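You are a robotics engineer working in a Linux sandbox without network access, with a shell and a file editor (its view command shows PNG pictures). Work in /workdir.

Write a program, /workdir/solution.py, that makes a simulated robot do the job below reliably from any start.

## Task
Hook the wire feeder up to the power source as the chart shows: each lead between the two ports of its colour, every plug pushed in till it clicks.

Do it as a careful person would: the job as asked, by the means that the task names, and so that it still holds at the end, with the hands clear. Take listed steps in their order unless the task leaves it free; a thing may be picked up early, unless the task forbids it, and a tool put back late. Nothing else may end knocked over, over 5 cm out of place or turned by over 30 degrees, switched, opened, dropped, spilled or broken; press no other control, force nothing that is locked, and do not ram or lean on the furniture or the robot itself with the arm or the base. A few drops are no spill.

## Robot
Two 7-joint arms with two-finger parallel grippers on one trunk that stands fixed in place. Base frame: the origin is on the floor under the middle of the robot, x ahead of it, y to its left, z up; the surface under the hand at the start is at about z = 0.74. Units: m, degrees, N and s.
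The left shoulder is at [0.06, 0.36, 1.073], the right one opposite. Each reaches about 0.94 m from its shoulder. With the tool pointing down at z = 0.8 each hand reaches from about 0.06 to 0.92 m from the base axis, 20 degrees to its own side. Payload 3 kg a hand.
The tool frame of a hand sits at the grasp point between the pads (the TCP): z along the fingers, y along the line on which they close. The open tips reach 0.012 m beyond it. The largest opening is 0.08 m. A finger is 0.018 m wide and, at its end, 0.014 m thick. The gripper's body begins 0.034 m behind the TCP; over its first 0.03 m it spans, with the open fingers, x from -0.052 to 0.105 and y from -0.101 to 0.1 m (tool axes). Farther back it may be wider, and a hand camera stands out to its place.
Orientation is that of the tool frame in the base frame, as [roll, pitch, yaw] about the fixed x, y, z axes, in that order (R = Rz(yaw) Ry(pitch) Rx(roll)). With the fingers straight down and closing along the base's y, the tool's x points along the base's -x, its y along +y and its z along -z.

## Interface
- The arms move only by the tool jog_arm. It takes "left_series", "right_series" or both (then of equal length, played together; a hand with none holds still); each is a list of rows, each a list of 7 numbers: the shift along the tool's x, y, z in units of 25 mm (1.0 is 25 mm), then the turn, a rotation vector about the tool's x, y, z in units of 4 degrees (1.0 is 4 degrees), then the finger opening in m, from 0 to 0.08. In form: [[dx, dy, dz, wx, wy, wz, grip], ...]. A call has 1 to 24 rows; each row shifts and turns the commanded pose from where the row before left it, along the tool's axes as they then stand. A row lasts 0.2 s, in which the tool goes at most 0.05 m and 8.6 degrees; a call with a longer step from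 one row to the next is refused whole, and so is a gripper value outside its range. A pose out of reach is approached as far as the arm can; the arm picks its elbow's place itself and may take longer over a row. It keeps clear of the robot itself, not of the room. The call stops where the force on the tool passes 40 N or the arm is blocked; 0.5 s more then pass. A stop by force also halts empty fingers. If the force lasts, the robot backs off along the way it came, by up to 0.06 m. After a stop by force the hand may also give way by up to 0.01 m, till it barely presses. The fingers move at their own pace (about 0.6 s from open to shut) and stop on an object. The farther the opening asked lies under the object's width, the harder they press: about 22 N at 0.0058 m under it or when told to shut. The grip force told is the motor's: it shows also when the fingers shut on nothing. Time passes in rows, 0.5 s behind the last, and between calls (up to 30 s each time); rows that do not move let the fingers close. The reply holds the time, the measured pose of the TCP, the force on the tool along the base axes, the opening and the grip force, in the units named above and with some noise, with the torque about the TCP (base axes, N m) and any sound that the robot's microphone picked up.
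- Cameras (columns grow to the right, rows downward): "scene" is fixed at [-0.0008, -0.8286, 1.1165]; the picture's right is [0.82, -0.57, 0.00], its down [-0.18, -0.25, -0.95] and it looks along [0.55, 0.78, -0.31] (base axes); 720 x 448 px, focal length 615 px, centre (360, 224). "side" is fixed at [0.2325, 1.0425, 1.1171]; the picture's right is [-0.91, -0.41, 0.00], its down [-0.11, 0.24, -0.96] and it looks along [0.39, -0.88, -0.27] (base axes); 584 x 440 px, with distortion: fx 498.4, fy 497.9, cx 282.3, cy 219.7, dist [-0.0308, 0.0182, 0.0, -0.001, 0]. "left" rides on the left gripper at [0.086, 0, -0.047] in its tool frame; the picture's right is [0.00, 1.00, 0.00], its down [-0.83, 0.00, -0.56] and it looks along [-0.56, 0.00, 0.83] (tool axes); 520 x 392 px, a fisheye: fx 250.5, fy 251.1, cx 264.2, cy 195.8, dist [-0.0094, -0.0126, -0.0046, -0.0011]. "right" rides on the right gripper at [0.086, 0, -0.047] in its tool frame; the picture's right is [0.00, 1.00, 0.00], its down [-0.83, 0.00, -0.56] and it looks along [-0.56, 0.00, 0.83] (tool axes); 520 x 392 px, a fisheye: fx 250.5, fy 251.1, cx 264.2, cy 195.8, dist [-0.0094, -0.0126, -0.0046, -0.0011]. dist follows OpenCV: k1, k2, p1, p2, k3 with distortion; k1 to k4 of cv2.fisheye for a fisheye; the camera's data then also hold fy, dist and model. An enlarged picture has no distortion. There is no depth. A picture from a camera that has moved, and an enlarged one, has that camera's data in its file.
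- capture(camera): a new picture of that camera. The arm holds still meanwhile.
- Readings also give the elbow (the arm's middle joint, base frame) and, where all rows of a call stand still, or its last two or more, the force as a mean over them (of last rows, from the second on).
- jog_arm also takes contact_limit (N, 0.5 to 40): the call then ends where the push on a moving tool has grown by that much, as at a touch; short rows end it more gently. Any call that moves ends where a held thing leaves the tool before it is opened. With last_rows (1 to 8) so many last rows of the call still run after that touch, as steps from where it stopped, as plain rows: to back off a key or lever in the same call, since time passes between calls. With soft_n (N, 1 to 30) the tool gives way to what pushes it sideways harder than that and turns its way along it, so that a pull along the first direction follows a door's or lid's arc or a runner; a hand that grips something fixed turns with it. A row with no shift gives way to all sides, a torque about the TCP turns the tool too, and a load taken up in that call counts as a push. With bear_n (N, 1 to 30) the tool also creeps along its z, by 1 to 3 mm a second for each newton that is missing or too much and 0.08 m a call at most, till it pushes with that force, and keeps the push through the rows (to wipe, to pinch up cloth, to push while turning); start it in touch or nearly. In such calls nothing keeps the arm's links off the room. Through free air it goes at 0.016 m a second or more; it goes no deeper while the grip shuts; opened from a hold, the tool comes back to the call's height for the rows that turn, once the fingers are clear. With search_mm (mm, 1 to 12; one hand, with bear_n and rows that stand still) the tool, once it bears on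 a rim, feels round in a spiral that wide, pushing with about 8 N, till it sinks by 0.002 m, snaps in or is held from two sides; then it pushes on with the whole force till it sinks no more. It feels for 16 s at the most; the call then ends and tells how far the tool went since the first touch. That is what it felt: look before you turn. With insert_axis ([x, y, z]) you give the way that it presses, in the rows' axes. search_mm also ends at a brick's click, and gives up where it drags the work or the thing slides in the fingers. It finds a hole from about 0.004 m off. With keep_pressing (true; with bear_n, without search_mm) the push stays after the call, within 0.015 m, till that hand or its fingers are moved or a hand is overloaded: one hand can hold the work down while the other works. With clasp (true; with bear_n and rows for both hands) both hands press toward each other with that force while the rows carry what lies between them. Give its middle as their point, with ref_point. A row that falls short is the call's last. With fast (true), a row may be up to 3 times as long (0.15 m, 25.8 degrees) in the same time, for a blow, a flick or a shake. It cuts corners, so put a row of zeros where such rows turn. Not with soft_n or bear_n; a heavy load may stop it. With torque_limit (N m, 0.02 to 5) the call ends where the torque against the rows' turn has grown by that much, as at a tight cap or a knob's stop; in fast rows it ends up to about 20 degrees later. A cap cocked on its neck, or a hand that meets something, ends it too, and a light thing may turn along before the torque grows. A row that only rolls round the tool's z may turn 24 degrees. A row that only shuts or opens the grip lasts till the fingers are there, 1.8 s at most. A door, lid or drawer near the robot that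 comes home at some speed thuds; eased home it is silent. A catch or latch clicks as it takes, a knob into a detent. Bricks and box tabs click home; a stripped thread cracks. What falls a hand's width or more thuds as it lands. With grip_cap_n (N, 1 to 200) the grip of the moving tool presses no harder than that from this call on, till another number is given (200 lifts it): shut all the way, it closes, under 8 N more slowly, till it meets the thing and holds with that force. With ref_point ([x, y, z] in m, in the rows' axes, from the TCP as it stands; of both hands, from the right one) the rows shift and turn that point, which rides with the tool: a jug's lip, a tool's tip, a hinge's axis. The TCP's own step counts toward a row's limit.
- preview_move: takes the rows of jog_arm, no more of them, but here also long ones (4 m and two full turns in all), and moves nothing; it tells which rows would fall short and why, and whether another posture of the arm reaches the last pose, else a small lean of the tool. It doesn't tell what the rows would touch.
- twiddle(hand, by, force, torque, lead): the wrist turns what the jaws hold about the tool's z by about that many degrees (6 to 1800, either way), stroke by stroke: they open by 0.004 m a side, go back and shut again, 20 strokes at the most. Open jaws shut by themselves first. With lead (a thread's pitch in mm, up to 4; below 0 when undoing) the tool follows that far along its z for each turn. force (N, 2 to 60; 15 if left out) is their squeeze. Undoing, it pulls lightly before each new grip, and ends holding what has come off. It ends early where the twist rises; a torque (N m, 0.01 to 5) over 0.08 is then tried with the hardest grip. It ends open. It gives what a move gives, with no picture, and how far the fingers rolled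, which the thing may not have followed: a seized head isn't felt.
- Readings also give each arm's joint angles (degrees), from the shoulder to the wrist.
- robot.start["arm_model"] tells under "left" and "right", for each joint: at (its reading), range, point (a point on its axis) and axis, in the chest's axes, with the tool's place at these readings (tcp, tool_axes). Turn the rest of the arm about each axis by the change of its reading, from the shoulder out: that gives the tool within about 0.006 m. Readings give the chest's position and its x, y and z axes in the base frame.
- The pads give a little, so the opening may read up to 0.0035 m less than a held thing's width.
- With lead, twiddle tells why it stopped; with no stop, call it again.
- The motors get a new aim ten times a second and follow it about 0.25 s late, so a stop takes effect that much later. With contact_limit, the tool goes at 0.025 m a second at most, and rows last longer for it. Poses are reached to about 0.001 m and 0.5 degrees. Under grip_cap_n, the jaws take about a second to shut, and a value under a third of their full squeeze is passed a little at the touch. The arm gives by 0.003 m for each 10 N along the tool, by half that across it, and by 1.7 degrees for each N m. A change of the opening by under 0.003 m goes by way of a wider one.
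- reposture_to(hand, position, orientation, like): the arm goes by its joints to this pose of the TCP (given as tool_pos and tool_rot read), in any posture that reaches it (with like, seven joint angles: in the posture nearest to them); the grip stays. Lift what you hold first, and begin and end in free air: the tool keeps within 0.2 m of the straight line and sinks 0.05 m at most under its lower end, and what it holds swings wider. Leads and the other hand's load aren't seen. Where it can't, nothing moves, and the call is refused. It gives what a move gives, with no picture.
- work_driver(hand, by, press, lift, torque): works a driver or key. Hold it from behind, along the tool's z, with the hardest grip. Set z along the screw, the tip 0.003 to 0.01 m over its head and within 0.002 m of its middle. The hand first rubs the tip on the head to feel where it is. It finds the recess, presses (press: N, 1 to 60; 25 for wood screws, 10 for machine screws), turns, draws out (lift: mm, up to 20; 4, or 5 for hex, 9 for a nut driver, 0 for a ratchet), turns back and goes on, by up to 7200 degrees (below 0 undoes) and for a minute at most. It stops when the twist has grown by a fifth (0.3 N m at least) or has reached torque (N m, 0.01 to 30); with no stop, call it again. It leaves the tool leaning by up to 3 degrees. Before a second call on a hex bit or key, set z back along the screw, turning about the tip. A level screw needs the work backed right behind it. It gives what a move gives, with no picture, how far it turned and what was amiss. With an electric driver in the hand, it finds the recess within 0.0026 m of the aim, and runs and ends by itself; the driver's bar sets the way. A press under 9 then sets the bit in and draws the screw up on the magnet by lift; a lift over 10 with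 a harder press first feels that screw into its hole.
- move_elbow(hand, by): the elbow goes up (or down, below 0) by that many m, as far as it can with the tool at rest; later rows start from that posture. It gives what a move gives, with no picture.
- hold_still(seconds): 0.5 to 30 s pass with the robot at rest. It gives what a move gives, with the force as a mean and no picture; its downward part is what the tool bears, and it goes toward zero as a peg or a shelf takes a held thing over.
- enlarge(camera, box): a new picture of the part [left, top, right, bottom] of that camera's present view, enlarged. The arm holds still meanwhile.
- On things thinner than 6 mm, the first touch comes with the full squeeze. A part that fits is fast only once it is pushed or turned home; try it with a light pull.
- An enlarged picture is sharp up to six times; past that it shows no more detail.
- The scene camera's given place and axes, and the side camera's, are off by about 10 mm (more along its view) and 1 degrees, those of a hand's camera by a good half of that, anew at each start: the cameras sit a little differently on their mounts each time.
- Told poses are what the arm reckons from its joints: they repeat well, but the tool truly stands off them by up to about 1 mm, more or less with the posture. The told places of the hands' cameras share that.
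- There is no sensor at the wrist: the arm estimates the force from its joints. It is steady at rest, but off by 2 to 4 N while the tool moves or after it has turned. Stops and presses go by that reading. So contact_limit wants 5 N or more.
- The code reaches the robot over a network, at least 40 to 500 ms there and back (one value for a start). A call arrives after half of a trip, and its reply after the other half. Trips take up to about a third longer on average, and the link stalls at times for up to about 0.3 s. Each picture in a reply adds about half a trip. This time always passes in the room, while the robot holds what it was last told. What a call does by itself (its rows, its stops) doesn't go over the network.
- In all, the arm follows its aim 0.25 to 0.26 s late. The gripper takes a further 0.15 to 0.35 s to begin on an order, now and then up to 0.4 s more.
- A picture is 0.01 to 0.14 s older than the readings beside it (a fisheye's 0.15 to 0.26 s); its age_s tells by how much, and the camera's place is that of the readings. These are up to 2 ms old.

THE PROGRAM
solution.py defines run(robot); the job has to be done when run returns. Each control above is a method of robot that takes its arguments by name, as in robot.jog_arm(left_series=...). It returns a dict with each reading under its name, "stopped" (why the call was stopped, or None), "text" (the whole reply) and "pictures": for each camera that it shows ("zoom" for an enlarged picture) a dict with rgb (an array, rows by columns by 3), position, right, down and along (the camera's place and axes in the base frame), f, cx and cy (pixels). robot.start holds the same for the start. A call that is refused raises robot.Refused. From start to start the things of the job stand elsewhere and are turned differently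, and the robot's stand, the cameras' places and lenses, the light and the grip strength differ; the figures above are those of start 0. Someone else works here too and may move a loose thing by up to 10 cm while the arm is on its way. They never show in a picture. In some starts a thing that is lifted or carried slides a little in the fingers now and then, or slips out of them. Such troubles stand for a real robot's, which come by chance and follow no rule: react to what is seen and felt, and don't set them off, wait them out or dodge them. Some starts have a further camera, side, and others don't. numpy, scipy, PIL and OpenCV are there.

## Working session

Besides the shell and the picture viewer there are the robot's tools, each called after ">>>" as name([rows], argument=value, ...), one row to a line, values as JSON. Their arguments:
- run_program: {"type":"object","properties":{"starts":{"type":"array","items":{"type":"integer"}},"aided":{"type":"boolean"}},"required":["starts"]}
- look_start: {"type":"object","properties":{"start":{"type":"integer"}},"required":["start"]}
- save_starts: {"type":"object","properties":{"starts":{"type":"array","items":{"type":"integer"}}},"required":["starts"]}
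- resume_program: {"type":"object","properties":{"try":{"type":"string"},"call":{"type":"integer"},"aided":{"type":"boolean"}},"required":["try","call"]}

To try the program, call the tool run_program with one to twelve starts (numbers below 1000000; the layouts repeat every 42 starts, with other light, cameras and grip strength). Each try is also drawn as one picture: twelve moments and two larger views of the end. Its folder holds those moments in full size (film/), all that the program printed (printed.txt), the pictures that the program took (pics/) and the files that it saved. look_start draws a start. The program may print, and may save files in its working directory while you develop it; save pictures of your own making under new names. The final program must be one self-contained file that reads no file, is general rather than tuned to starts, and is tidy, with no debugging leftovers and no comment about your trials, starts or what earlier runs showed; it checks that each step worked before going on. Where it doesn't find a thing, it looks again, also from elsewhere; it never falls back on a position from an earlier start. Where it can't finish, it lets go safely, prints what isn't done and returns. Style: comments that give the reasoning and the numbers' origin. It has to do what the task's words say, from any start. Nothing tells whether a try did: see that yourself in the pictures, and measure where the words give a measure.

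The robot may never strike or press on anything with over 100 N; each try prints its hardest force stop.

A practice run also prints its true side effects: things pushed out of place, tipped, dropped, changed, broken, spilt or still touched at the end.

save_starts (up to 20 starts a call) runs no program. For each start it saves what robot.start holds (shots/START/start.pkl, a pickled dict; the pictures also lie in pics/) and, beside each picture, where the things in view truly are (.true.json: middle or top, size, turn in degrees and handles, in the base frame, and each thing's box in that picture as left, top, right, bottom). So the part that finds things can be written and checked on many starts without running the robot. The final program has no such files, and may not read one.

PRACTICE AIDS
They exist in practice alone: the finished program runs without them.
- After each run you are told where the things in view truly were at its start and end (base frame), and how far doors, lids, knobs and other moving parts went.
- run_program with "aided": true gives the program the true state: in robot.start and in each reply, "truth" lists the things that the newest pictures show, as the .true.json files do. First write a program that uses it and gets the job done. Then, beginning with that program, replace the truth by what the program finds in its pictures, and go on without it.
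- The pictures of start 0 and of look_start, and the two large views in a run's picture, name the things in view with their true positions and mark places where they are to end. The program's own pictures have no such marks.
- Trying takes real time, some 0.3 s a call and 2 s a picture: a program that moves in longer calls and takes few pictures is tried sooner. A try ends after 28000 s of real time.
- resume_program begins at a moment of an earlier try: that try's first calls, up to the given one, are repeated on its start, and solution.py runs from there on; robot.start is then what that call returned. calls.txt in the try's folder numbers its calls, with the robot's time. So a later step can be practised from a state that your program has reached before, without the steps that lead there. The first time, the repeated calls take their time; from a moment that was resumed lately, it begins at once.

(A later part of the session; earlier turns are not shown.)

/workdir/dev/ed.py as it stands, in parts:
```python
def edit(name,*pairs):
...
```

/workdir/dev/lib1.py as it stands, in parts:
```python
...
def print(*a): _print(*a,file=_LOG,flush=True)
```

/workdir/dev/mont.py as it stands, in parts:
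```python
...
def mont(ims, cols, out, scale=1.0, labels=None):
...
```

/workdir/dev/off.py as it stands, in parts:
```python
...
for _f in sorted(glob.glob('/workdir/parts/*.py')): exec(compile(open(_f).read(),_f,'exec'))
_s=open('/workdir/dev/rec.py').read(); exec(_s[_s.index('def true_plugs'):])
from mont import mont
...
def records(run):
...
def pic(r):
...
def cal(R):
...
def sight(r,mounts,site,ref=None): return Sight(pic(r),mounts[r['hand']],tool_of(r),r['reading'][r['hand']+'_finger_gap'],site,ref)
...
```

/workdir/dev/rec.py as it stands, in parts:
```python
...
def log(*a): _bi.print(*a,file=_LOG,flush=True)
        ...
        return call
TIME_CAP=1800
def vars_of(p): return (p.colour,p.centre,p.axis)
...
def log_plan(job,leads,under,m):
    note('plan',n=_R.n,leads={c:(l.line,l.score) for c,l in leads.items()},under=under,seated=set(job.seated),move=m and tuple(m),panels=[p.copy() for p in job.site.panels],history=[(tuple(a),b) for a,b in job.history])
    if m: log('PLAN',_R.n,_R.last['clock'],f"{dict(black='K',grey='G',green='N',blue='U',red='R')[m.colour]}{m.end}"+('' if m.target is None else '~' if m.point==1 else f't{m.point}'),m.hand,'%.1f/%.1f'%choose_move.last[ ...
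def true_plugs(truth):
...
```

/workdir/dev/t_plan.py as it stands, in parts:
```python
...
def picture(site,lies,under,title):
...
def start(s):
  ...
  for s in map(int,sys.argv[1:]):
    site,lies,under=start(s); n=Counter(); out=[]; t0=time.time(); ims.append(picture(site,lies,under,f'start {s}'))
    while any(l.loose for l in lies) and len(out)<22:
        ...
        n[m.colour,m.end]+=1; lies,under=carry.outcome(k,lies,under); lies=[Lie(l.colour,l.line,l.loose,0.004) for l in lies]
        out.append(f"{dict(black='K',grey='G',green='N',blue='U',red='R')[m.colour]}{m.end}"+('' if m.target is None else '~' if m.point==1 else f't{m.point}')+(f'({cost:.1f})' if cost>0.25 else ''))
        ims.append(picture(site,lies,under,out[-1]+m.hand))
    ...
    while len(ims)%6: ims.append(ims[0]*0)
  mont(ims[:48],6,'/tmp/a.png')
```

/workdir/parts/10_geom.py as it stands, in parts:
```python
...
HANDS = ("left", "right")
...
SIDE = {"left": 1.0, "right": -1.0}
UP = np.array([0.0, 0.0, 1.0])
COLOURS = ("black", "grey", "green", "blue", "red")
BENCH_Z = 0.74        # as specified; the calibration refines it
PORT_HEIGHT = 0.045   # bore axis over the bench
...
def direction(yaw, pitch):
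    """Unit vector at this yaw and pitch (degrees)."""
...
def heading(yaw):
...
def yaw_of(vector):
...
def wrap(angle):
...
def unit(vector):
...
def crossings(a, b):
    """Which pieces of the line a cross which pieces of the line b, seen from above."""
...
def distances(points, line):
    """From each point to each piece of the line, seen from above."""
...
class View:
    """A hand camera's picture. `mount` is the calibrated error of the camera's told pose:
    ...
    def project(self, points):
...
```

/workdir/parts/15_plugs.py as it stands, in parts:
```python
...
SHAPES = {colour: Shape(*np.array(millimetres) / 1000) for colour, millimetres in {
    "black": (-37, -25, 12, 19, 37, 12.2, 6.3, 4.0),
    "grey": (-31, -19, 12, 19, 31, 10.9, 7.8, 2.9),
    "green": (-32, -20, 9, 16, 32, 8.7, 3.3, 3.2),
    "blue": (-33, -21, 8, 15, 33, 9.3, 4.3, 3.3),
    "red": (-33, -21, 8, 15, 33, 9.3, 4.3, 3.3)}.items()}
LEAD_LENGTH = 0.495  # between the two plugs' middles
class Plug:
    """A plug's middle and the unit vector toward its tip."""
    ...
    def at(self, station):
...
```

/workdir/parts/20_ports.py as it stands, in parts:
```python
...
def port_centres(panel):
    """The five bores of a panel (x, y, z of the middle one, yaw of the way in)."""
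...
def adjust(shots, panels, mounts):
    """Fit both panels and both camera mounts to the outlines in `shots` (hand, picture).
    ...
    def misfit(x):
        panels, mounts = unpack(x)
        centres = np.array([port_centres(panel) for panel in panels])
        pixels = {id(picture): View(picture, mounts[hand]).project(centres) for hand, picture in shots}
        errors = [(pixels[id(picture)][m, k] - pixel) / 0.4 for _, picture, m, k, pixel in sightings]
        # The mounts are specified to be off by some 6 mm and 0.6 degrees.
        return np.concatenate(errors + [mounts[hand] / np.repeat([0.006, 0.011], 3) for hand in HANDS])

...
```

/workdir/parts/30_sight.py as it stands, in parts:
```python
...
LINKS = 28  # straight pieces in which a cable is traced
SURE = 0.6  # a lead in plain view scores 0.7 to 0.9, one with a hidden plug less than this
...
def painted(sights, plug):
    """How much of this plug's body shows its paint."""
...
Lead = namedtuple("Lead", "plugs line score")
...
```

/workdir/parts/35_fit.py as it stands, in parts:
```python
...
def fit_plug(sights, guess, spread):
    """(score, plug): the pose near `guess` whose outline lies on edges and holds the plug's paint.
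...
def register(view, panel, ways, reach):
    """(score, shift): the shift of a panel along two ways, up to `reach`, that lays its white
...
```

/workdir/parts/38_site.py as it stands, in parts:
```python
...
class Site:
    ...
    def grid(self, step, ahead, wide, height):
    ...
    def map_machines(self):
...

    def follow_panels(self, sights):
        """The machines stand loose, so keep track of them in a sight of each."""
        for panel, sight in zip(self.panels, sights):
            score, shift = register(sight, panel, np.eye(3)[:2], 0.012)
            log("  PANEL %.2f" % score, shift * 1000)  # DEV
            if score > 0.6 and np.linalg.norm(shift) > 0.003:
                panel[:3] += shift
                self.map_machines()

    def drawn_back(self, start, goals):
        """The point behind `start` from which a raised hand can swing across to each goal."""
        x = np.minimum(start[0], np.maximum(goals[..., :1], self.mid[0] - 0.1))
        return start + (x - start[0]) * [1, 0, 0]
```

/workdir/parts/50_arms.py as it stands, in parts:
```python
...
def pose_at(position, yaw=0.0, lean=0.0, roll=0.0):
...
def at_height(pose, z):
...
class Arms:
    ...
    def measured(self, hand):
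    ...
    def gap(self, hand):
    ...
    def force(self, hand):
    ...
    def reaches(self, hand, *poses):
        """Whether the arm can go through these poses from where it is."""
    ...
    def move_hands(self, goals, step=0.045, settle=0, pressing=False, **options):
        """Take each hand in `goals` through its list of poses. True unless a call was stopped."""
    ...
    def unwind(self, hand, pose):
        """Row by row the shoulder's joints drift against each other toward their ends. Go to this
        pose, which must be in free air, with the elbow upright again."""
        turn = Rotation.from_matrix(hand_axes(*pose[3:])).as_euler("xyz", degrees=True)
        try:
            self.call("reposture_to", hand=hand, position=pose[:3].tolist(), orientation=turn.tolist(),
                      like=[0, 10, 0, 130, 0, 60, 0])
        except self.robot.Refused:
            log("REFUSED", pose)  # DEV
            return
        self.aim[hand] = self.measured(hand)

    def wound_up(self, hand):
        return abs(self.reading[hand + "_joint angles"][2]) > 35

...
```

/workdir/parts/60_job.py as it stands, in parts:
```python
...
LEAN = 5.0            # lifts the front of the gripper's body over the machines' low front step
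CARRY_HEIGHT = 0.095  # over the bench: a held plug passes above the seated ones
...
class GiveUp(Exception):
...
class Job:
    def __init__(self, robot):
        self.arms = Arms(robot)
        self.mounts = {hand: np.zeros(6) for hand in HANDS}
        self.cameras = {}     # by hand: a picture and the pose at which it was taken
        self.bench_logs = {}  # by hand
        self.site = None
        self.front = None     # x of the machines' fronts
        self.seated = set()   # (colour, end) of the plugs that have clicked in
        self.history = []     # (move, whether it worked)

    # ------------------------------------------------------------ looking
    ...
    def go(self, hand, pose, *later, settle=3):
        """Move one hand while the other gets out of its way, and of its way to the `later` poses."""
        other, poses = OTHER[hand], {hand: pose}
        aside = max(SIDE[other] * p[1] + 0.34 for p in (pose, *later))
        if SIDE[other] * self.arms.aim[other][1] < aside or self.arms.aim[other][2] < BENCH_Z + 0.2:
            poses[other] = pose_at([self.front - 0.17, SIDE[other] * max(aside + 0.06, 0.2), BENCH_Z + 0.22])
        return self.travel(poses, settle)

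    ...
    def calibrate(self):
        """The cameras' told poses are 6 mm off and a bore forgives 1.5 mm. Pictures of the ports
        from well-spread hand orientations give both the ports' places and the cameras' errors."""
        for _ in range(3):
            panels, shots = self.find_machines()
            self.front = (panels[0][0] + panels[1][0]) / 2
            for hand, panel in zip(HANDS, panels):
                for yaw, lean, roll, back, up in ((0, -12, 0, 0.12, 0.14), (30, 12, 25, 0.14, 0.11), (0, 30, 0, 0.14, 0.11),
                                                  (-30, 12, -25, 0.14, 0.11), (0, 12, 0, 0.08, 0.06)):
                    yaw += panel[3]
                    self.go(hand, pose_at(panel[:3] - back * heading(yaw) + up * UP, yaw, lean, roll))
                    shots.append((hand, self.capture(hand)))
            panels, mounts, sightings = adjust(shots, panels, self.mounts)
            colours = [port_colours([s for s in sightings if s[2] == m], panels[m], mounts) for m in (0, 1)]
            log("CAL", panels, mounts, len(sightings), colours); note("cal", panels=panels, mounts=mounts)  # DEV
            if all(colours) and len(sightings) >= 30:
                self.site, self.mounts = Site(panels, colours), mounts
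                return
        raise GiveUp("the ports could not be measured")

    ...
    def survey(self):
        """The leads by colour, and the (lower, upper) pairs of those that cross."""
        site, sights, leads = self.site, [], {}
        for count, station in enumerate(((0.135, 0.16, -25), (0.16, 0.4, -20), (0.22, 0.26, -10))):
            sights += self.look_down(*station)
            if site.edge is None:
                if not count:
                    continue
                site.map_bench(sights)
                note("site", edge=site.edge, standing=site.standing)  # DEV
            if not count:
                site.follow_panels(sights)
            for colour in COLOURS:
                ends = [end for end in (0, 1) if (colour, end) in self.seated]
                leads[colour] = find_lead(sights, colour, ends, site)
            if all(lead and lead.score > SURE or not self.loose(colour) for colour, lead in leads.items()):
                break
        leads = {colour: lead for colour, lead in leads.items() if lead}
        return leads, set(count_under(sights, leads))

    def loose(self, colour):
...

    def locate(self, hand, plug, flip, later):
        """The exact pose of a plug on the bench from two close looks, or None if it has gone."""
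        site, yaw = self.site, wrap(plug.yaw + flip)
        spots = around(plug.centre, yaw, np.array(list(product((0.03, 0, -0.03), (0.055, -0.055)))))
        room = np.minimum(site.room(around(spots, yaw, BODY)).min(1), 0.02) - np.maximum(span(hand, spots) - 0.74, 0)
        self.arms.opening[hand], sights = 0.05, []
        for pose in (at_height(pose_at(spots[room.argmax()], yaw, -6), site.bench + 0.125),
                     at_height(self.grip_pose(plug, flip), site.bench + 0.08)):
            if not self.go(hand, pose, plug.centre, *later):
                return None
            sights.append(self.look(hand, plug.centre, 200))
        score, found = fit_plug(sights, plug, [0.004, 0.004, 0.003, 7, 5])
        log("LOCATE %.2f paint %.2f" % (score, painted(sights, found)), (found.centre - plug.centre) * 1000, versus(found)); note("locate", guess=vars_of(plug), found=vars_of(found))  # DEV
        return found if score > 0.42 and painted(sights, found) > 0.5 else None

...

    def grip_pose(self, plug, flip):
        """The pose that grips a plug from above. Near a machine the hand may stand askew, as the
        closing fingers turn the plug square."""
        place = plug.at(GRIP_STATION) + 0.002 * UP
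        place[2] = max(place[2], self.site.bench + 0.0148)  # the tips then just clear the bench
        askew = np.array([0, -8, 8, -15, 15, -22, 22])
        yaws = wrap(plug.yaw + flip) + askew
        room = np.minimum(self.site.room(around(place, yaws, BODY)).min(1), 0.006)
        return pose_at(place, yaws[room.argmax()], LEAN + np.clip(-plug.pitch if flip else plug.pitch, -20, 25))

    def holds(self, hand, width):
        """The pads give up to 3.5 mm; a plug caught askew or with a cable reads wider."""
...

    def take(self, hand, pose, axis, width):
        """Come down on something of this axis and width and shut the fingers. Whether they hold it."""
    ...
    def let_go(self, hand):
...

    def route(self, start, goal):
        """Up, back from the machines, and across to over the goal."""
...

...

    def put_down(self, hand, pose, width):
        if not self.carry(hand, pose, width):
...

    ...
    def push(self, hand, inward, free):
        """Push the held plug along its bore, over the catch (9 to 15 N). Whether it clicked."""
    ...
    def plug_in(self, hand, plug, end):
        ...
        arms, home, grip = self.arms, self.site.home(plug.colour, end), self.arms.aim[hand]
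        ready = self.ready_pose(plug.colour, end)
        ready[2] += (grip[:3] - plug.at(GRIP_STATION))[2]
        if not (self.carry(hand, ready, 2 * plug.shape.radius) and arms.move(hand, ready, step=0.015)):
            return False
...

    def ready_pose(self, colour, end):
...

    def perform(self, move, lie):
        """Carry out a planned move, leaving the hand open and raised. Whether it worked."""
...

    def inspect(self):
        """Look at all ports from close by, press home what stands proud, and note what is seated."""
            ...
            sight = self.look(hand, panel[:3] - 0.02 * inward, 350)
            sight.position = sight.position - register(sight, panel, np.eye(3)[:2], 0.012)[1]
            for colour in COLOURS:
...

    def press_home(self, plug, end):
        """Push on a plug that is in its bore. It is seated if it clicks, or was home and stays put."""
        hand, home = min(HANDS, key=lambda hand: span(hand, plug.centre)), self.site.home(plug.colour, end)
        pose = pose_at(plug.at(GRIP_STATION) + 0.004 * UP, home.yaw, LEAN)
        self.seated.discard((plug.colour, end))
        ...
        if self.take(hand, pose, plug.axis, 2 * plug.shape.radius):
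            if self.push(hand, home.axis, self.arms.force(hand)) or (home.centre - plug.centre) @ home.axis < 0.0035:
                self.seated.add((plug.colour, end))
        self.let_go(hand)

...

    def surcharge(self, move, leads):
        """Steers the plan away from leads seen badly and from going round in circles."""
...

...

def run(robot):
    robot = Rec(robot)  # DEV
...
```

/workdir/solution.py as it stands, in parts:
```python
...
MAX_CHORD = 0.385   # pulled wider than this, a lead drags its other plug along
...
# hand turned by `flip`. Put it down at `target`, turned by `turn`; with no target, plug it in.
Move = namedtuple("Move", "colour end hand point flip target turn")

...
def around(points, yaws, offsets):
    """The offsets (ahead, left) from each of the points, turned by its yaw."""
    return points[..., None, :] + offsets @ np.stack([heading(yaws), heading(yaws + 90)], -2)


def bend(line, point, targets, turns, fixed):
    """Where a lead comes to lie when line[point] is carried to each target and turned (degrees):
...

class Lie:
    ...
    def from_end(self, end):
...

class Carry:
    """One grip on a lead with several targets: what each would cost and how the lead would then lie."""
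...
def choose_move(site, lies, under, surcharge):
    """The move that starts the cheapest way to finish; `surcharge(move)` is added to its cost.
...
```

```bash
cd /workdir; mkdir -p dev/old010; cp parts/*.py dev/old010/; cat dev/ed.py
for a in "12 254" "12 358" "8 196" "8 433" "8 517"; do set -- $a; echo == $a; awk "/^PLAN $2 /{f=1} f&&/^HELD/{g=1} g&&/^   \. .* r /{print; n++} g&&/^ !/{print; n++} n>=6{exit}" runs/010_start$1/log.txt | sed -E 's/ gap.*//' | cut -c1-100 | tail -4; done
cd dev; cat > t_cal.py <<'E'
from off import *
import inspect as _i
src=open('../parts/20_ports.py').read()
for s in sys.argv[1:]:
    R=records(s); panels,mounts=cal(R); k=[i for i,r in enumerate(R) if r['kind']=='cal'][-1]
    shots=[(r['hand'],pic(r)) for r in R[:k] if r['kind']=='pic']
    exec(src.replace('np.repeat([0.006, 0.011], 3)','[0.006, 0.006, 0.015, 0.011, 0.011, 0.011]'))
    P,M,S=adjust(shots,panels,mounts); print(s,[((M[h]-mounts[h])*1000).round(1) for h in HANDS])
    for h,p in shots:
        e=[np.linalg.norm(View(p,M[h]).project(port_centres(P[x[2]])[x[3]])-x[4]) for x in S if x[1] is p]; print(h[0],len(e),'%.2f'%np.mean(e or [0]),end=' | ')
    print()
E
python t_cal.py 010_start9 010_start12; sed -n 13,24p ../runs/010_start9/log.txt | grep -v ' l ' | cut -c1-200
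```

```text
def edit(name,*pairs):
    import glob
    p=glob.glob(f'/workdir/parts/{name}*')[0] if not name.startswith('/') else name; s=open(p).read()
    for a,b in zip(pairs[::2],pairs[1::2]):
        if isinstance(a,tuple):
            i=s.index(a[0]); j=s.index(a[1],i) if a[1] else len(s); s=s[:i]+b+s[j:]
        else:
            assert s.count(a)==1,(s.count(a),a); s=s.replace(a,b)
    open(p,'w').write(s)
== 12 254
   . 270 476.7 r [0.6051, -0.1601, 0.7867] [-179.9, 5.1, 172.2] F [-9.3, -0.1, -1.6]
   . 271 477.7 r [0.6072, -0.1604, 0.786] [179.6, 4.9, 173.6] F [-27.1, -2.4, 0.5]
   . 272 478.7 r [0.6048, -0.1599, 0.7867] [179.9, 4.5, 172.2] F [-17.7, -2.1, -1.3]
   . 273 479.6 r [0.6033, -0.1597, 0.7868] [-179.9, 5.0, 171.1] F [-20.6, -1.0, -4.3]
== 12 358
   . 375 642.3 r [0.6077, -0.1606, 0.7865] [179.6, 5.1, 173.7] F [-22.9, -3.2, -0.6]
   . 376 643.3 r [0.6055, -0.1602, 0.7871] [179.9, 4.8, 172.4] F [-13.6, -0.5, -0.2]
   . 377 644.2 r [0.6036, -0.1599, 0.7884] [-179.4, 4.3, 171.6] F [-15.5, -3.1, -3.3]
   . 378 645.6 r [0.6111, -0.1607, 0.7901] [179.9, 4.3, 170.0] F [-3.3, -0.3, -3.4]
== 8 196
   . 212 310.0 r [0.7084, -0.0554, 0.7861] [-179.9, 5.5, 175.6] F [-1.4, 2.0, -1.8]
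   . 213 311.1 r [0.7138, -0.0556, 0.7865] [179.8, 5.2, 175.5] F [0.4, 0.9, -1.4]
 ! 213 ['stopped in row 1 (right hand): the force on the tool passed its limit at 40 N (the readings
   . 214 313.1 r [0.6836, -0.0536, 0.7868] [179.9, 5.1, 175.5] F [0.7, 1.0, -1.4]
== 8 433
   . 453 674.4 r [0.7137, -0.0554, 0.7905] [-180.0, 5.3, 175.4] F [-1.6, -0.1, -0.2]
   . 454 675.2 r [0.7159, -0.0558, 0.7906] [-180.0, 5.3, 175.4] F [-1.2, 0.8, -1.1]
   . 455 676.0 r [0.7175, -0.0558, 0.7905] [-180.0, 5.1, 175.3] F [-3.8, 0.1, -1.4]
   . 456 676.7 r [0.7199, -0.0558, 0.7905] [-180.0, 5.1, 175.3] F [-4.1, -0.2, -2.0]
== 8 517
   . 534 784.0 r [0.7209, -0.0073, 0.7902] [179.9, 3.3, 175.8] F [1.5, -1.7, 3.0]
 ! 534 ['stopped in row 1 (right hand): the force on the tool passed its limit at 40 N (the readings
   . 535 785.8 r [0.694, -0.0046, 0.7891] [-180.0, 3.8, 175.9] F [1.4, 0.1, 0.7]
   . 539 789.1 r [0.7051, -0.0045, 0.7894] [179.7, 3.7, 176.3] F [0.9, -0.3, -1.3]
010_start9 [array([ 0. ,  0. , -0. ,  0.1, -0.1,  0.1]), array([-0. ,  0. , -0. , -0.2,  0.1, -0.1])]
l 3 0.23 | r 0 0.00 | l 4 0.17 | l 5 0.19 | l 8 0.12 | l 4 0.18 | l 7 0.15 | r 2 0.97 | r 3 0.33 | r 8 0.18 | r 8 0.32 | r 6 0.29 | 
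010_start12 [array([ 0.1, -0.2,  0. , -0.8, -0.2,  0.3]), array([ 0.1, -0.4, -0.1, -1.3, -0.1,  0.5])]
l 2 0.23 | r 0 0.00 | l 6 0.14 | l 5 0.58 | l 9 0.11 | l 6 0.46 | l 8 0.23 | r 1 0.54 | r 2 0.20 | r 8 0.28 | r 6 0.45 | r 6 0.18 | 
   . 18 29.9 r [0.4566, -0.1921, 0.895] [179.7, 29.7, 174.9] F [-1.7, -1.9, -1.2] gap 0.08 0.0 J [34, 9, 11, 150, 92, -24, -47]
   . 20 31.9 r [0.4652, -0.1674, 0.8942] [-171.3, 23.5, 164.6] F [0.0, -0.6, -2.9] gap 0.08 0.1 J [72, 27, -36, 119, 164, -33, -110]
 ! 20 ['right hand out of reach, approached as far as the arm can: row 4 (row 4: joint 5, 6 at its end (1 is at the shoulder); short by 0.004 m and 2.0 degrees)']
 ~ 21 left [-8.9, -19.7, 29.4, 155.6, 13.8, 42.6, 8.9] [16.4, -19.6, -3.9, 157.8, -1.6, 41.7, 14.0] 1.7000000000000028 None
   . 24 37.2 r [0.5163, -0.198, 0.8451] [180.0, 12.2, 175.0] F [-1.5, -2.1, -0.4] gap 0.08 0.1 J [22, 29, 3, 112, 165, -29, -138]
CAL [array([0.6012, 0.0724, 0.7852, 2.6257]), array([ 0.5986, -0.208 ,  0.7852, -4.207 ])] {'left': array([ 0.002 , -0.0052, -0.0085, -0.0112,  0.0039, -0.0043]), 'right': array([ 0.0049,  0.0043, -0.
   . 26 39.7 r [0.5105, -0.2009, 0.8548] [179.6, 9.2, 175.4] F [-1.4, -0.3, -0.3] gap 0.08 0.0 J [16, 29, 9, 112, 165, -32, -140]
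 ! 26 ['right hand out of reach, approached as far as the arm can: row 1 (row 1: joint 5, 6 at its end (1 is at the shoulder); short by 0.01 m and 3.0 degrees)']
 ~ 27 left [18.4, -15.1, -1.7, 152.4, 0.5, 46.8, 16.6] [24.6, 9.9, 4.7, 120.8, 11.8, 71.8, 23.4] 1.6999999999999957 None
```

```bash
cd /workdir; cat > parts/40_plan.py <<'E'


# ---------------------------------------------------------------- planning
#
# A lead that is plugged in arches over the bench in front of the ports, where the other plugs
# lie, and a plug dragged through other leads heaps them up. So the leads are connected one at a
# time from the middle outward, and those that wait are first fanned out to the sides.
# Costs are rough odds of trouble: from 1 on, a move is expected to fail.

REACH = (0.33, 0.775)  # level, from the shoulder, with the fingers straight down on the bench
LEANT_REACH = 0.25     # how near a leant hand gets
WRIST = (-150, 108)    # yaw of a hand toward its own side
TAUT = 0.42            # pulled wider than this, a lead drags its other plug along
WIDEST = 0.65          # the bench ends 0.74 m to either side of the machines
GRIP_STATION = -0.008  # far enough back for the fingers to clear the panel
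GRIP_RISE = 0.006      # of the TCP over a plug's axis; the tips then stay over a cable beside it
# The underside of the gripper's body: ahead of the TCP and to its left.
BODY = np.array([*product((-0.028, 0.028), np.linspace(-0.1, 0.1, 11)), (0.05, 0), (-0.105, 0)])

# Grip the lead at `point` of its line, counted from that end (1 is the plug's middle), with the
# hand turned by `flip`. Put it down at `target`, turned by `turn`; with no target, plug it in.
Move = namedtuple("Move", "colour end hand point flip target turn")


def from_shoulder(hand, points):
    return (points[..., :3] - [0.06, 0.36 * SIDE[hand], 0]) * [1, 1, 0]


def span(hand, points):
    return np.linalg.norm(from_shoulder(hand, points), axis=-1)


def out_of_reach(hand, places, yaws, nearest):
    """By how far (m) these grips are out of the hand's reach; a degree counts as 2 mm."""
    spans, yaws = span(hand, places), SIDE[hand] * yaws
    return np.abs(spans - np.clip(spans, nearest, REACH[1])) + 0.002 * np.abs(yaws - np.clip(yaws, *WRIST))


def ramp(value, width):
    return np.clip(0.5 + value / (2 * width), 0, 1)


def over(value, limit, scale):
    """A cost that grows by 1 for each `scale` by which the value passes its limit."""
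    return np.maximum(value - limit, 0) / scale


def around(points, yaws, offsets):
    """The offsets (ahead, left) from each of the points, turned by its yaw."""
    return points[..., None, :] + offsets @ np.stack([heading(yaws), heading(yaws + 90)], -2)


class End:
    """A lead as seen from one of its ends: `line` runs from this plug's tip over its middle and its
    rear along the cable, in pieces of 0.03 m, to the other plug's tip."""

    def __init__(self, colour, end, lead):
        self.colour, self.end, self.outward = colour, end, 1 - 2 * end
        self.line = lead.line[[0, 1, *range(2, LINKS + 3, 2), -2, -1]][::self.outward]
        self.radii = np.full(len(self.line) - 1, SHAPES[colour].lead_radius)
        self.radii[[0, 1, -2, -1]] = SHAPES[colour].radius

    def yaw(self, point):
        return yaw_of(self.line[point - 1] - self.line[point + 1])


class Plan:
    """The next move, from how the leads lie now. `under` holds the (lower, upper) pairs of those
    that cross, `seated` the (colour, end) of the plugs that are in."""

    def __init__(self, site, leads, under, seated, surcharge):
        self.site, self.under, self.seated, self.surcharge = site, under, seated, surcharge
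        self.ends = {(colour, end): End(colour, end, lead) for colour, lead in leads.items() for end in (0, 1)}
        self.loose = {colour: [self.ends[colour, end] for end in (0, 1) if (colour, end) not in seated] for colour in leads}

    def aside(self, points):
        return points[..., 1] - self.site.mid[1]

    def next_lead(self):
        """The lead whose turn has come, and the waiting ones from left to right with it among them."""
        middles = {colour: np.mean([self.aside(end.line[1]) for end in ends]) for colour, ends in self.loose.items() if ends}
        due = min(middles, key=lambda colour: (len(self.loose[colour]), abs(middles[colour])))
        return due, [colour for colour in sorted(middles, key=middles.get)[::-1] if colour == due or len(self.loose[colour]) == 2]

    # ------------------------------------------------------------ what a move would meet

    def crowding(self, end, point, places, yaws, doubt):
        """The cost of what stands in the way of a hand that grips this point of a lead at each of
        the places. A plug blocks the hand; a cable gives way, the less the higher it arches."""
        grips = places + GRIP_STATION * heading(yaws) + (GRIP_RISE if point == 1 else 0.011) * UP
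        room = self.site.room(around(grips[:, None], yaws[:, None] + [0, -15, 15], BODY)).min(-1)
        cost = 3 * ramp(0.004 - room.max(1), doubt) + 0.2 * ramp(0.004 - room[:, 0], doubt)
        fingers = np.outer([-1, 1], [0, end.radii[point] + 0.012])
        hand = np.concatenate([around(grips, yaws, fingers) - 0.012 * UP, around(grips, yaws, BODY) + 0.034 * UP], 1)
        for other in self.ends.values():
            if other is not end:
                line = other.line[:10 if other.colour != end.colour else 7]
                radii = other.radii[:len(line) - 1]
                depth = (line[1:, 2] + line[:-1, 2]) / 2 + radii - hand[..., 2:]
                harm = np.clip(depth / np.where(radii > 0.005, 0.008, 0.03), 0, 1.5)
                cost += (ramp(0.009 + radii - distances(hand, line), doubt) * harm).max((1, 2))
        return cost

    def covering(self, end, points):
        """The cost of leads that lie over these points of this one, and would be carried along."""
        return sum(ramp(0.012 - distances(points, other.line[:10]).min(), 0.003) for other in self.ends.values()
                   if other.colour != end.colour and (end.colour, other.colour) in self.under)

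    def landing(self, end, places, yaws):
        """The cost of this plug coming to lie at each of the places, to be picked up from there."""
        site = self.site
        ways_out = np.stack([places, places - [0.4, 0, 0]], 1)
        fenced = sum(crossings(ways_out, self.ends[colour, 0].line).any((1, 2))
                     for colour, ends in self.loose.items() if not ends)
        return (self.crowding(end, 1, places, yaws, 0.015) + 0.3 * fenced + over(site.edge + 0.05, places[:, 0], 0.03)
                + over(np.abs(self.aside(places)), WIDEST, 0.03))

    def cheapest(self, end, point, targets, turns, costs, plugs_in=False):
        """(cost, move): the best hand and target for a grip on this point, given the targets' own costs."""
        place, yaw = end.line[point], end.yaw(point)
        flip = 180 if abs(yaw) > WRIST[1] and not plugs_in else 0
        turns = np.clip(turns, -70, 70) if flip else turns
        wrist, nearest = wrap(yaw + flip), REACH[0] if plugs_in else LEANT_REACH
        costs = np.array([costs + 0.1 * span(hand, targets) + 100 * (
            out_of_reach(hand, place, wrist, nearest) + out_of_reach(hand, targets, wrist + turns, REACH[0])) for hand in HANDS])
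        h, k = np.unravel_index(costs.argmin(), costs.shape)
        move = Move(end.colour, end.end, HANDS[h], point, flip, None if plugs_in else targets[k], turns[k])
        grip = self.crowding(end, point, place[None], np.array([wrist]), 0.004)[0]
        return costs[h, k] + grip + self.covering(end, end.line[point - 1:point + 1]) + self.surcharge(move), move

    # ------------------------------------------------------------ the kinds of move

    def plug_in(self, end):
        """(cost, move) for taking this plug to its port."""
        home, cost = self.site.home(end.colour, end.end), 0.0
        if len(self.loose[end.colour]) == 2:  # the other plug must stay where it lies, and on its own side
            chord = home.centre - end.line[-2]
            apart = end.outward * chord[1]
            cost = over(np.linalg.norm(chord), 0.35, 0.03) + over(0.07, apart, 0.04) + 0.5 * abs(apart - 0.2)
        return self.cheapest(end, 1, home.at(GRIP_STATION)[None], np.array([home.yaw - end.yaw(1)]), cost, True)

    def shift(self, end, spots, costs):
        """(cost, move) for putting this plug down on one of these spots, which have costs of their own."""
        spots = spots + end.radii[0] * UP
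        chords = spots - end.line[-2]
        lengths = np.linalg.norm(chords, axis=1)
        yaws = wrap(yaw_of(chords) + end.outward * (np.interp(lengths, [0.12, TAUT], [0, 55]) - 90))  # as a lead lies by itself
        costs = costs + 0.6 + self.landing(end, spots, yaws) + over(0.07, end.outward * chords[:, 1], 0.03)
        if len(self.loose[end.colour]) == 1:
            costs += over(lengths, 0.33, 0.02)
        else:
            dragged = spots - chords * np.minimum(TAUT / lengths, 1)[:, None]
            other = self.ends[end.colour, 1 - end.end]
            costs += over(lengths, TAUT, 0.5) + ramp(lengths - TAUT, 0.02) * self.landing(other, dragged, 0.7 * yaw_of(-chords))
        return self.cheapest(end, 1, spots, yaws - end.yaw(1), costs)

    def bring_near(self, end):
        """(cost, move) for putting this plug where it can wait while the other one is plugged in,
        and from where a hand can take it to its port."""
        site = self.site
        spots = site.grid(0.015, (-0.33, -0.08), 0.5, 0.0).reshape(-1, 3)
        port, chords = site.home(end.colour, end.end).at(GRIP_STATION), spots - site.port(end.colour, 1 - end.end)
        onward = np.min([out_of_reach(hand, port, 0, 0) + over(np.abs(span(hand, spots) - np.mean(REACH)), 0.2, 1)
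                         for hand in HANDS], axis=0)
        waiting = over(np.linalg.norm(chords, axis=1), 0.35, 0.03) + over(0.1, end.outward * chords[:, 1], 0.04)
        return self.shift(end, spots, 30 * onward + waiting + 0.5 * np.linalg.norm(spots - end.line[1], axis=1))

    def tugs(self, end, side):
        """(cost, move) pairs for pulling a plug that can't be gripped out by its cable, back and
        rather toward this side."""
        pulls = np.array(list(product(np.arange(-0.22, 0, 0.03), np.arange(-0.12, 0.13, 0.03), [0])))
        pulls = pulls[np.linalg.norm(pulls, axis=1) > 0.05]
        for point in range(3, 9):
            targets, length = end.line[point] + pulls, 0.031 * (point - 1)
            targets[:, 2] = self.site.bench + end.radii[point]
            trail = unit(end.line[1] - pulls / 2 - targets) * [1, 1, 0]  # where the plug then lies
            plugs = targets + length * trail
            costs = 0.75 + 0.03 * point + np.linalg.norm(pulls, axis=1) - 0.8 * side * pulls[:, 1]
            costs += self.landing(end, plugs + 0.006 * UP, yaw_of(trail)) + over(0.05, np.linalg.norm(plugs - end.line[1], axis=1), 0.02)
            slack = 0.8 * (LEAD_LENGTH - length) - np.linalg.norm(targets - end.line[-2], axis=1)
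            if len(self.loose[end.colour]) == 1:
                costs += over(0, slack, 0.01)
            else:
                costs += over(0, slack, 0.2) + over(0.07, end.outward * (plugs - end.line[-2])[:, 1], 0.08)
            yield self.cheapest(end, point, targets, wrap(yaw_of(trail) - end.yaw(point)), costs)

    def fan_out(self, due, waiting, side):
        """The moves to choose from for the outermost plug on this side that still lies too far in.
        `waiting` are the leads there, from the inside out."""
        def out(end):
            return side * self.aside(end.line[1])

        row = [sorted(self.loose[colour], key=out) for colour in [due, *waiting]]
        for inner, outer in zip(row, row[1:]):
            # Lifted over a lead that lies on it, a lead would hook round that one: keep their order.
            if (outer[0].colour, inner[-1].colour) in self.under and out(outer[0]) < out(inner[-1]):
                inner[-1], outer[0] = outer[0], inner[-1]
        row = [end for ends in row for end in ends if end.colour != due or len(self.loose[due]) == 2]
        ports = [*self.seated, (due, 0), (due, 1)]
        taken = last = max(side * self.aside(self.site.port(*port)) for port in ports)
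        while row and row[0].colour == due:
            last = max(last, out(row.pop(0)))
        found = None
        for before, end in zip([None, *row], row):
            if out(end) < min(max(taken + 0.05, last), WIDEST - 0.03):
                found, taken = end, last + (0.1 if before and before.colour == end.colour else 0.075)
            last = max(taken, out(end))
        if found is None:
            return []
        spots = self.site.mid + np.array([[x, side * min(taken, WIDEST), -PORT_HEIGHT] for x in np.arange(-0.24, -0.05, 0.01)])
        return [self.shift(found, spots, 2 * np.abs(spots[:, 0] - self.site.mid[0] + 0.14)), *self.tugs(found, side)]

    def next_move(self, due, order):
        """The next move toward connecting the lead `due`; `order` is as from `next_lead`."""
        k, moves = order.index(due), []
        for side, waiting in ((1, order[:k][::-1]), (-1, order[k + 1:])):
            moves += self.fan_out(due, [colour for colour in waiting if colour in self.loose], side)
        moves = [pair for pair in moves if pair[0] < 3]  # what won't budge has to stay
        for end in [] if moves else self.loose[due]:
            direct, near = self.plug_in(end), self.bring_near(end)
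            awkward = self.cheapest(end, 1, end.line[1:2], np.zeros(1), 0.0, True)[0] > 0.5
            useful = np.linalg.norm(near[1].target - end.line[1]) > 0.03
            moves += [direct] + [near] * bool(awkward or useful) + list(self.tugs(end, 0) if awkward else [])
        Plan.last = sorted(moves, key=lambda pair: pair[0])  # DEV
        return min(moves, key=lambda pair: pair[0])[1]
E
cd dev; python - <<'E'
from ed import edit
edit('20','np.repeat([0.006, 0.011], 3)','[0.006, 0.006, 0.012, 0.011, 0.011, 0.011]',
 'by some 6 mm and 0.6 degrees.','by some 6 mm, more along the view, and 0.6 degrees.')
edit('50','''        return abs(self.reading[hand + "_joint angles"][2]) > 35''','''        joints = self.reading[hand + "_joint angles"]
        return abs(joints[2]) > 35 or abs(joints[4]) > 90''',
"""Row by row the shoulder's joints drift against each other toward their ends. Go to this
        pose, which must be in free air, with the elbow upright again.""","""Row by row the joints drift against each other toward their ends. Go to this pose,
        which must be in free air, with the elbow upright and the wrist straight again.""")
edit('60',
'[self.front - 0.17, SIDE[other]','[max(self.front - 0.17, 0.4), SIDE[other]',
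'''((0, -12, 0, 0.12, 0.14), (30, 12, 25, 0.14, 0.11), (0, 30, 0, 0.14, 0.11),
                                                  (-30, 12, -25, 0.14, 0.11), (0, 12, 0, 0.08, 0.06))''',
'''((30, 10, 25, 0.13, 0.11), (0, -15, 0, 0.12, 0.14), (-30, 10, -25, 0.13, 0.11),
                                                  (0, 8, 0, 0.08, 0.06), (0, 25, 0, 0.11, 0.12))''',
'''        self.history = []     # (move, whether it worked)
''','''        self.history = []     # (move, whether it worked)
''',
'''            if all(lead and lead.score > SURE or not self.loose(colour) for colour, lead in leads.items()):
                break''','''            # From the first station, a plug more than 0.45 m out is seen too much aslant.
            if all(lead and lead.score > SURE and (count or np.abs(lead.line[:, 1] - site.mid[1]).max() < 0.45)
                   for colour, lead in leads.items() if self.loose(colour)):
                break''',
('    def locate(','        self.arms.opening[hand], sights'),'''    def locate(self, hand, plug, flip, later):
        """The exact pose of a plug on the bench from two close looks, or None if it has gone."""
        site, yaw, grip = self.site, wrap(plug.yaw + flip), self.grip_pose(hand, plug, flip)
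        spots = around(plug.centre, yaw, np.array(list(product((0.03, 0, -0.03), (0.055, -0.055)))))
        room = np.minimum(site.room(around(spots, yaw, BODY)).min(1), 0.02) - over(np.abs(span(hand, spots) - 0.55), 0.19, 1)
''',
'''(at_height(pose_at(spots[room.argmax()], yaw, -6), site.bench + 0.125),
                     at_height(self.grip_pose(plug, flip), site.bench + 0.08)):''',
'''(at_height(pose_at(spots[room.argmax()], yaw, min(grip[4], -6)), site.bench + 0.125),
                     at_height(grip, site.bench + 0.08)):''',
('    def grip_pose(','    def holds'),'''    def grip_pose(self, hand, plug, flip, rise=GRIP_RISE):
        """The pose that grips a plug from above. Near a machine the hand may stand askew, as the
        closing fingers turn the plug square. Near the shoulder it leans, to keep the wrist, which
        is 0.3 m up the hand, within the folded elbow's reach."""
        place = plug.at(GRIP_STATION) + rise * UP
        place[2] = max(place[2], self.site.bench + 0.0148)  # the tips then just clear the bench
        askew = np.array([0, -8, 8, -15, 15, -22, 22])
        yaws = wrap(plug.yaw + flip) + askew
        yaw = yaws[np.minimum(self.site.room(around(place, yaws, BODY)).min(1), 0.006).argmax()]
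        lean = LEAN + np.clip(-plug.pitch if flip else plug.pitch, -20, 25)
        lean -= np.degrees(over(REACH[0] + 0.01, span(hand, place), 0.3)) * (unit(from_shoulder(hand, place)) @ heading(yaw))
        return pose_at(place, yaw, lean)

    def rise_for(self, colour, end):
        """Where the other machine stands farther forward than the port, the gripper's body has to
        pass over its step, which is 39.5 mm over the bores: then the plug is held lower in the fingers."""
        home = self.site.home(colour, end)
        wings = around(home.at(home.shape.shoulder - 0.007), home.yaw, np.outer([-0.1, -0.06, 0.06, 0.1], [0, 1]))
        return 0.0085 if self.site.room(wings).min() < 0 else GRIP_RISE

''',
('    def route(','    def put_down'),'''    def route(self, hand, start, goal):
        """Up, back from the machines, and round the shoulder to over the goal."""
        turning = pose_at(self.site.drawn_back(start[:3], goal[:3]), *start[3:])
        poses = np.array([start, *np.linspace(turning, goal, int(np.linalg.norm((goal - turning)[:2]) / 0.07) + 2)])
        between = poses[1:-1]
        between[:, :3] += over(REACH[0], span(hand, between), 1)[:, None] * unit(from_shoulder(hand, between))
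        return [at_height(pose, self.site.bench + CARRY_HEIGHT) for pose in poses]

    def carry(self, hand, goal, width):
        arms = self.arms
        return arms.move(hand, *self.route(hand, arms.aim[hand], goal), step=0.025) and arms.gap(hand) > width / 2

''',
'''        ready = self.ready_pose(plug.colour, end)
        ready[2] += (grip[:3] - plug.at(GRIP_STATION))[2]
''','''        rise, axis = (grip[:3] - plug.at(GRIP_STATION)) * UP, direction(grip[3], plug.pitch)
        plug = Plug(plug.colour, grip[:3] - rise - GRIP_STATION * axis, axis)  # as the fingers have centred it
        ready = self.ready_pose(plug.colour, end) + pose_at(rise)
''',
('    def perform(','    def inspect'),'''    def perform(self, move, end):
        """Carry out a planned move, leaving the hand open and raised. Whether it worked."""
        arms, hand, line, k = self.arms, move.hand, end.line, move.point
        piece, width = Plug(move.colour, line[k], line[k - 1] - line[k + 1]), 2 * end.radii[k]
        grip = self.grip_pose(hand, piece, move.flip)
        if move.target is None:
            goal, rise = self.ready_pose(move.colour, move.end), self.rise_for(move.colour, move.end)
        else:
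            goal, rise = self.grip_pose(hand, Plug(move.colour, move.target, heading(piece.yaw + move.turn)), move.flip), GRIP_RISE
        self.go(hand, at_height(pose_at(grip[:3], grip[3], min(grip[4], 0)), self.site.bench + 0.14), goal, settle=1)
        if not arms.reaches(hand, grip, *self.route(hand, grip, goal), goal):
            return False
        if k == 1:
            piece = self.locate(hand, piece, move.flip, [goal])
        done = False
        if piece and self.take(hand, self.grip_pose(hand, piece, move.flip, rise), piece.axis, width):
            grip = arms.aim[hand]
            done = self.plug_in(hand, piece, move.end) if move.target is None else self.put_down(hand, goal, width)
            if not done and arms.gap(hand) > 0.003:
                self.put_down(hand, grip, 0.006)
        self.let_go(hand)
        return done

''',
('            sight.position = sight.position - register(sight, panel, np.eye','    def press_home'),'''            site.follow_panel(panel, sight)
            for colour in COLOURS:
                home = site.home(colour, end)
                score, plug = fit_plug([sight], Plug(colour, home.at(-0.002), inward), [0.002, 0.0007, 0.0005, 1, 1])
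                proud = (home.centre - plug.centre) @ inward
                log("INSPECT", colour, end, "%.2f %.2f %.1f" % (score, painted([sight], plug), proud * 1000))  # DEV
                if score < 0.45 or painted([sight], plug) < 0.55:
                    self.seated.discard((colour, end))
                elif score < 0.53 or abs(proud) > 0.003 or (colour, end) not in self.seated:  # the catch is 5 mm from home
                    self.press_home(plug, end)

''',
'''        """Push on a plug that is in its bore. It is seated if it clicks, or was home and stays put."""''',
'''        """Push on a plug that seems to be in its bore. It is seated if it clicks or does not yield."""''',
'pose_at(plug.at(GRIP_STATION) + 0.004 * UP, home.yaw, LEAN)','pose_at(home.at(GRIP_STATION - 0.003) + self.rise_for(plug.colour, end) * UP, home.yaw, LEAN)',
'''            if self.push(hand, home.axis, self.arms.force(hand)) or (home.centre - plug.centre) @ home.axis < 0.0035:
''','''            clicked = self.push(hand, home.axis, self.arms.force(hand))
            if clicked or (self.arms.measured(hand) - pose)[:3] @ home.axis < 0.0025:
''',
('    def surcharge(','def run(robot)'),'''    def surcharge(self, move):
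        """Steers the plan away from what has just failed and from going round in circles."""
        same = [(past, worked) for past, worked in self.history if past[:2] == move[:2]]
        kind = (move.point, move.target is None)
        failures = sum(not worked and (past.point, past.target is None) == kind for past, worked in same[-4:])
        shifts = sum(past.target is not None for past, _ in same) * (move.target is not None)
        return 0.4 * failures ** 2 + 0.4 * max(shifts - 3, 0)

    def work(self):
        self.calibrate()
        pops, due, order = 0, None, None
        for _ in range(50):  # a layout takes 15 to 25 moves
            if self.arms.reading["clock"] > TIME_CAP: break  # DEV
            if len(self.seated) == 10 or self.arms.sounds["pop"] > pops:
                pops = self.arms.sounds["pop"]
                self.inspect()
                if len(self.seated) == 10:
                    return
            leads, under = self.survey()
            plan = Plan(self.site, leads, under, self.seated, self.surcharge)
            if not any(plan.loose.values()):
                raise GiveUp("no loose plug was found")
            if not plan.loose.get(due):
                due, order = plan.next_lead()
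            move = plan.next_move(due, order)
            log_plan(self, leads, under, move)  # DEV
            worked = self.perform(move, plan.ends[move.colour, move.end])
            log("RESULT", worked)  # DEV
            self.history.append((move, worked))
            if worked and move.target is None:
                self.seated.add((move.colour, move.end))
            if sum(not worked for _, worked in self.history) > FAIL_CAP: break  # DEV
        raise GiveUp("too many attempts")

    def stand_clear(self):
        arms = self.arms
        for hand in HANDS:
            if arms.opening[hand] == 0:  # set down what it still holds
                arms.move(hand, at_height(arms.aim[hand], BENCH_Z + 0.02), step=0.005, contact_limit=8)
            self.let_go(hand)
        arms.move_hands({hand: [pose_at([0.38, 0.3 * SIDE[hand], 1.04])] for hand in HANDS})


''')
edit('38',('    def follow_panels','    def drawn_back'),'''    def follow_panel(self, panel, sight):
        """The machines stand loose, so keep track of a panel in a sight of it."""
        score, shift = register(sight, panel, np.eye(3)[:2], 0.012)
        log("  PANEL %.2f" % score, shift * 1000)  # DEV
        if score > 0.6 and np.linalg.norm(shift) > 0.003:
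            panel[:3] += shift
            self.map_machines()
        elif score > 0.6:  # so little is the arm's error
            sight.position = sight.position - shift

''')
edit('60','''            if not count:
                site.follow_panels(sights)
''','''            for panel, sight in zip(site.panels, [] if count else sights):
                site.follow_panel(panel, sight)
''')
edit('/workdir/dev/rec.py',"'%.1f/%.1f'%choose_move.last[:2]","'%.1f'%Plan.last[0][0]","TIME_CAP=1800","TIME_CAP=1500; FAIL_CAP=8")
E
cat > t_plan2.py <<'E'
from t_plan import picture,lead_curve,layout
import t_plan
from off import *
_o=open('old010/40_plan.py').read(); MAX_CHORD=0.42; exec(_o[_o.index('def bend'):_o.index('class Carry')]); t_plan.Lie=Lie
def full(line):
    out=np.zeros((33,3)); idx=[0,1,*range(2,31,2),31,32]
    for i in range(3): out[:,i]=np.interp(np.arange(33),idx,line[:,i])
    return Lead(None,out,1)
ims=[]
for s in map(int,sys.argv[1:]):
    site,lies,under=t_plan.start(s); L={l.colour:l for l in lies}; seated=set(); out=[]; due=None; t0=time.time(); ims.append(picture(site,lies,under,f'start {s}'))
    while len(seated)<10 and len(out)<30:
        plan=Plan(site,{c:full(l.line) for c,l in L.items()},under,seated,lambda m:0)
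        if not plan.loose.get(due): due,order=plan.next_lead()
        m=plan.next_move(due,order); l=L[m.colour]; line=l.from_end(m.end); tg=site.home(m.colour,m.end).centre if m.target is None else m.target
        new=bend(line,m.point,tg[None],np.array([m.turn]),(m.colour,1-m.end) in seated)[0]
        if m.target is None: seated.add((m.colour,m.end)); new[:,2]=np.maximum(new[:,2],site.mid[2]-0.007*np.maximum(np.arange(19)-2.5,0))
        l.line=new[::1-2*m.end]; keep={p for p in under if crossings(L[p[0]].line,L[p[1]].line).any()}
        under=keep|{(c,m.colour) for c in L if c!=m.colour and crossings(l.line,L[c].line).any() and (m.colour,c) not in keep}
        cost=Plan.last[0][0]
        out.append(f"{dict(black='K',grey='G',green='N',blue='U',red='R')[m.colour]}{m.end}"+('' if m.target is None else '~' if m.point==1 else f't{m.point}')+(f'({cost:.1f})' if cost>(0.4 if m.target is None else 1.2) else ''))
        ims.append(picture(site,lies,under,out[-1]+m.hand))
    print(s,len(out),'%.0fs'%(time.time()-t0),*out,flush=True)
    while len(ims)%6: ims.append(ims[0]*0)
mont(ims[:48],6,'/tmp/a.png')
E
python t_plan2.py 9 1 0 2 3 4 5 6 7 8 10 11 12 13 14 15 16 17 18 19
```

```text
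9 21 7s N1~ N0~ G1~ R1~ G0~ R1 R0 U0~ K0~ U1~ K0 K1 G0~ G1 G0 U1~ U0 U1 N0~(1.2) N1 N0
1 21 7s N1~ N0t3 N0~ G1~ R1~ G0~ R1 R0 U1~ K0 K1 G0~ G1~ G0 G1(0.8) U1~(1.4) U0 U1 N0~(1.3) N1(0.4) N0
0 21 7s U0~ U1~ K0~ N1~ N0~ G1~ K1~ G0~ R1 R0 K0 K1 G0~ G1 G0 U1~ U0 U1 N0~ N1 N0
2 20 7s U1~ K0~ N1~ N0~ G1~ G0~ K1~ R1 R0 K0 K1 G0~ G1 G0 U1~ U0 U1 N0~ N1 N0
3 21 6s N1~ N0t3 N0~ G1~ G0~ R1 R0 U0~ K0~ U1~ K0 K1 G0~ G1 G0 U1~ U0 U1 N0~ N1 N0
4 21 7s K0~ N1~ K1~ N0t3 N0~ G1~ G0~ R1 R0 K0 K1 G0~ G1 G0 U1t3 U1~(1.5) U0 U1(0.6) N0~ N1 N0
5 20 6s N1~ N0~ G1~ G0~ R1 R0 U0~ K0~ U1~ K0 K1 G0~ G1 G0 U1~ U0 U1 N0~ N1 N0
6 17 6s N1~ N0~ G1~ G0~ R1 R0 K0 K1 G0~ G1 G0 U1~ U0 U1 N0~ N1 N0
7 21 7s U1~ N1~ K0~ K1~ N0t4 N0~ G1~ G0~ R1 R0 K0 K1 G0~ G1 G0 U1~ U0 U1 N0~ N1 N0
8 30 8s N1~ N0~ G1~ R1t4 R1t3 R1t3 R1~ N1~ N0t3 N0t3 N0t3 G1~ G0~ R1 R0~ R0t3 R0 U1~ K0 K1 U1t3 U1~ U0 U1 G0~(1.3) G1 G0 N0~(1.3) N1 N0
10 18 7s N1~ N0~ G1~ G0~ R1 R0(0.4) K0 K1 G0~ G1 G0 U1t4 U1~(1.4) U0 U1 N0~ N1 N0
11 21 7s N1~ N0t3 N0~ G1~ R1~ G0t7 G0~ R1t3 R0 R1 K0 K1 G0~(1.2) G1 G0 U1~ U0 U1 N0~(1.2) N1 N0
12 19 8s N1~ N0~ G1~ G0~ R1 R0 K0 K1 G0~ G1 G0 U1t4 U1t3 U1~ U0 U1 N0~ N1 N0
13 22 8s K0~ N1~ N0t3 N0~ G1~ G0~ K1t3 K1~ R1 R0 K0 K1 G0~ G1 G0 U1t3 U1~ U0 U1 N0~ N1 N0
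14 20 7s U1~ K0~ N1~ K1~ N0~ G1~ G0~ R1 R0 K0 K1 G0~ G1 G0 U1~ U0 U1 N0~ N1 N0
15 20 7s K0~ N1~ N0~ G1~ K1~ R1~ G0~ R1 R0 K0 K1 G0~ G1 G0 U1~ U0 U1 N0~(1.2) N1 N0
16 22 9s N1~ N0~ G1~ R1~ G0t3 G0~ R1 R0 K0 K1 G0~ G1 G0 U1t6 U1t5 U1~(1.6) U0 U1(0.5) N0~(1.2) N1~ N0 N1
17 20 7s U1~ K0~ N1~ N0~ G1~ G0~ K1~ R1 R0 K0 K1 G0~ G1 G0 U1~ U0 U1 N0~ N1 N0
18 20 7s N1~ N0~ G1~ G0~ R1 R0 U0~ K0~ U1~ K0 K1 G0~ G1 G0 U1~ U0 U1 N0~ N1 N0
19 29 7s N1~ N0~ G1~ R1t4 R1t3 R1t3 R1t3 R1~ N1~ N0t3 N0t3 N0~ G1~ G0~ R1 R0~ R0t3(1.2) R0 K0 K1 U1~ U0 U1 G0~(1.3) G1 G0 N0~(1.3) N1 N0
```

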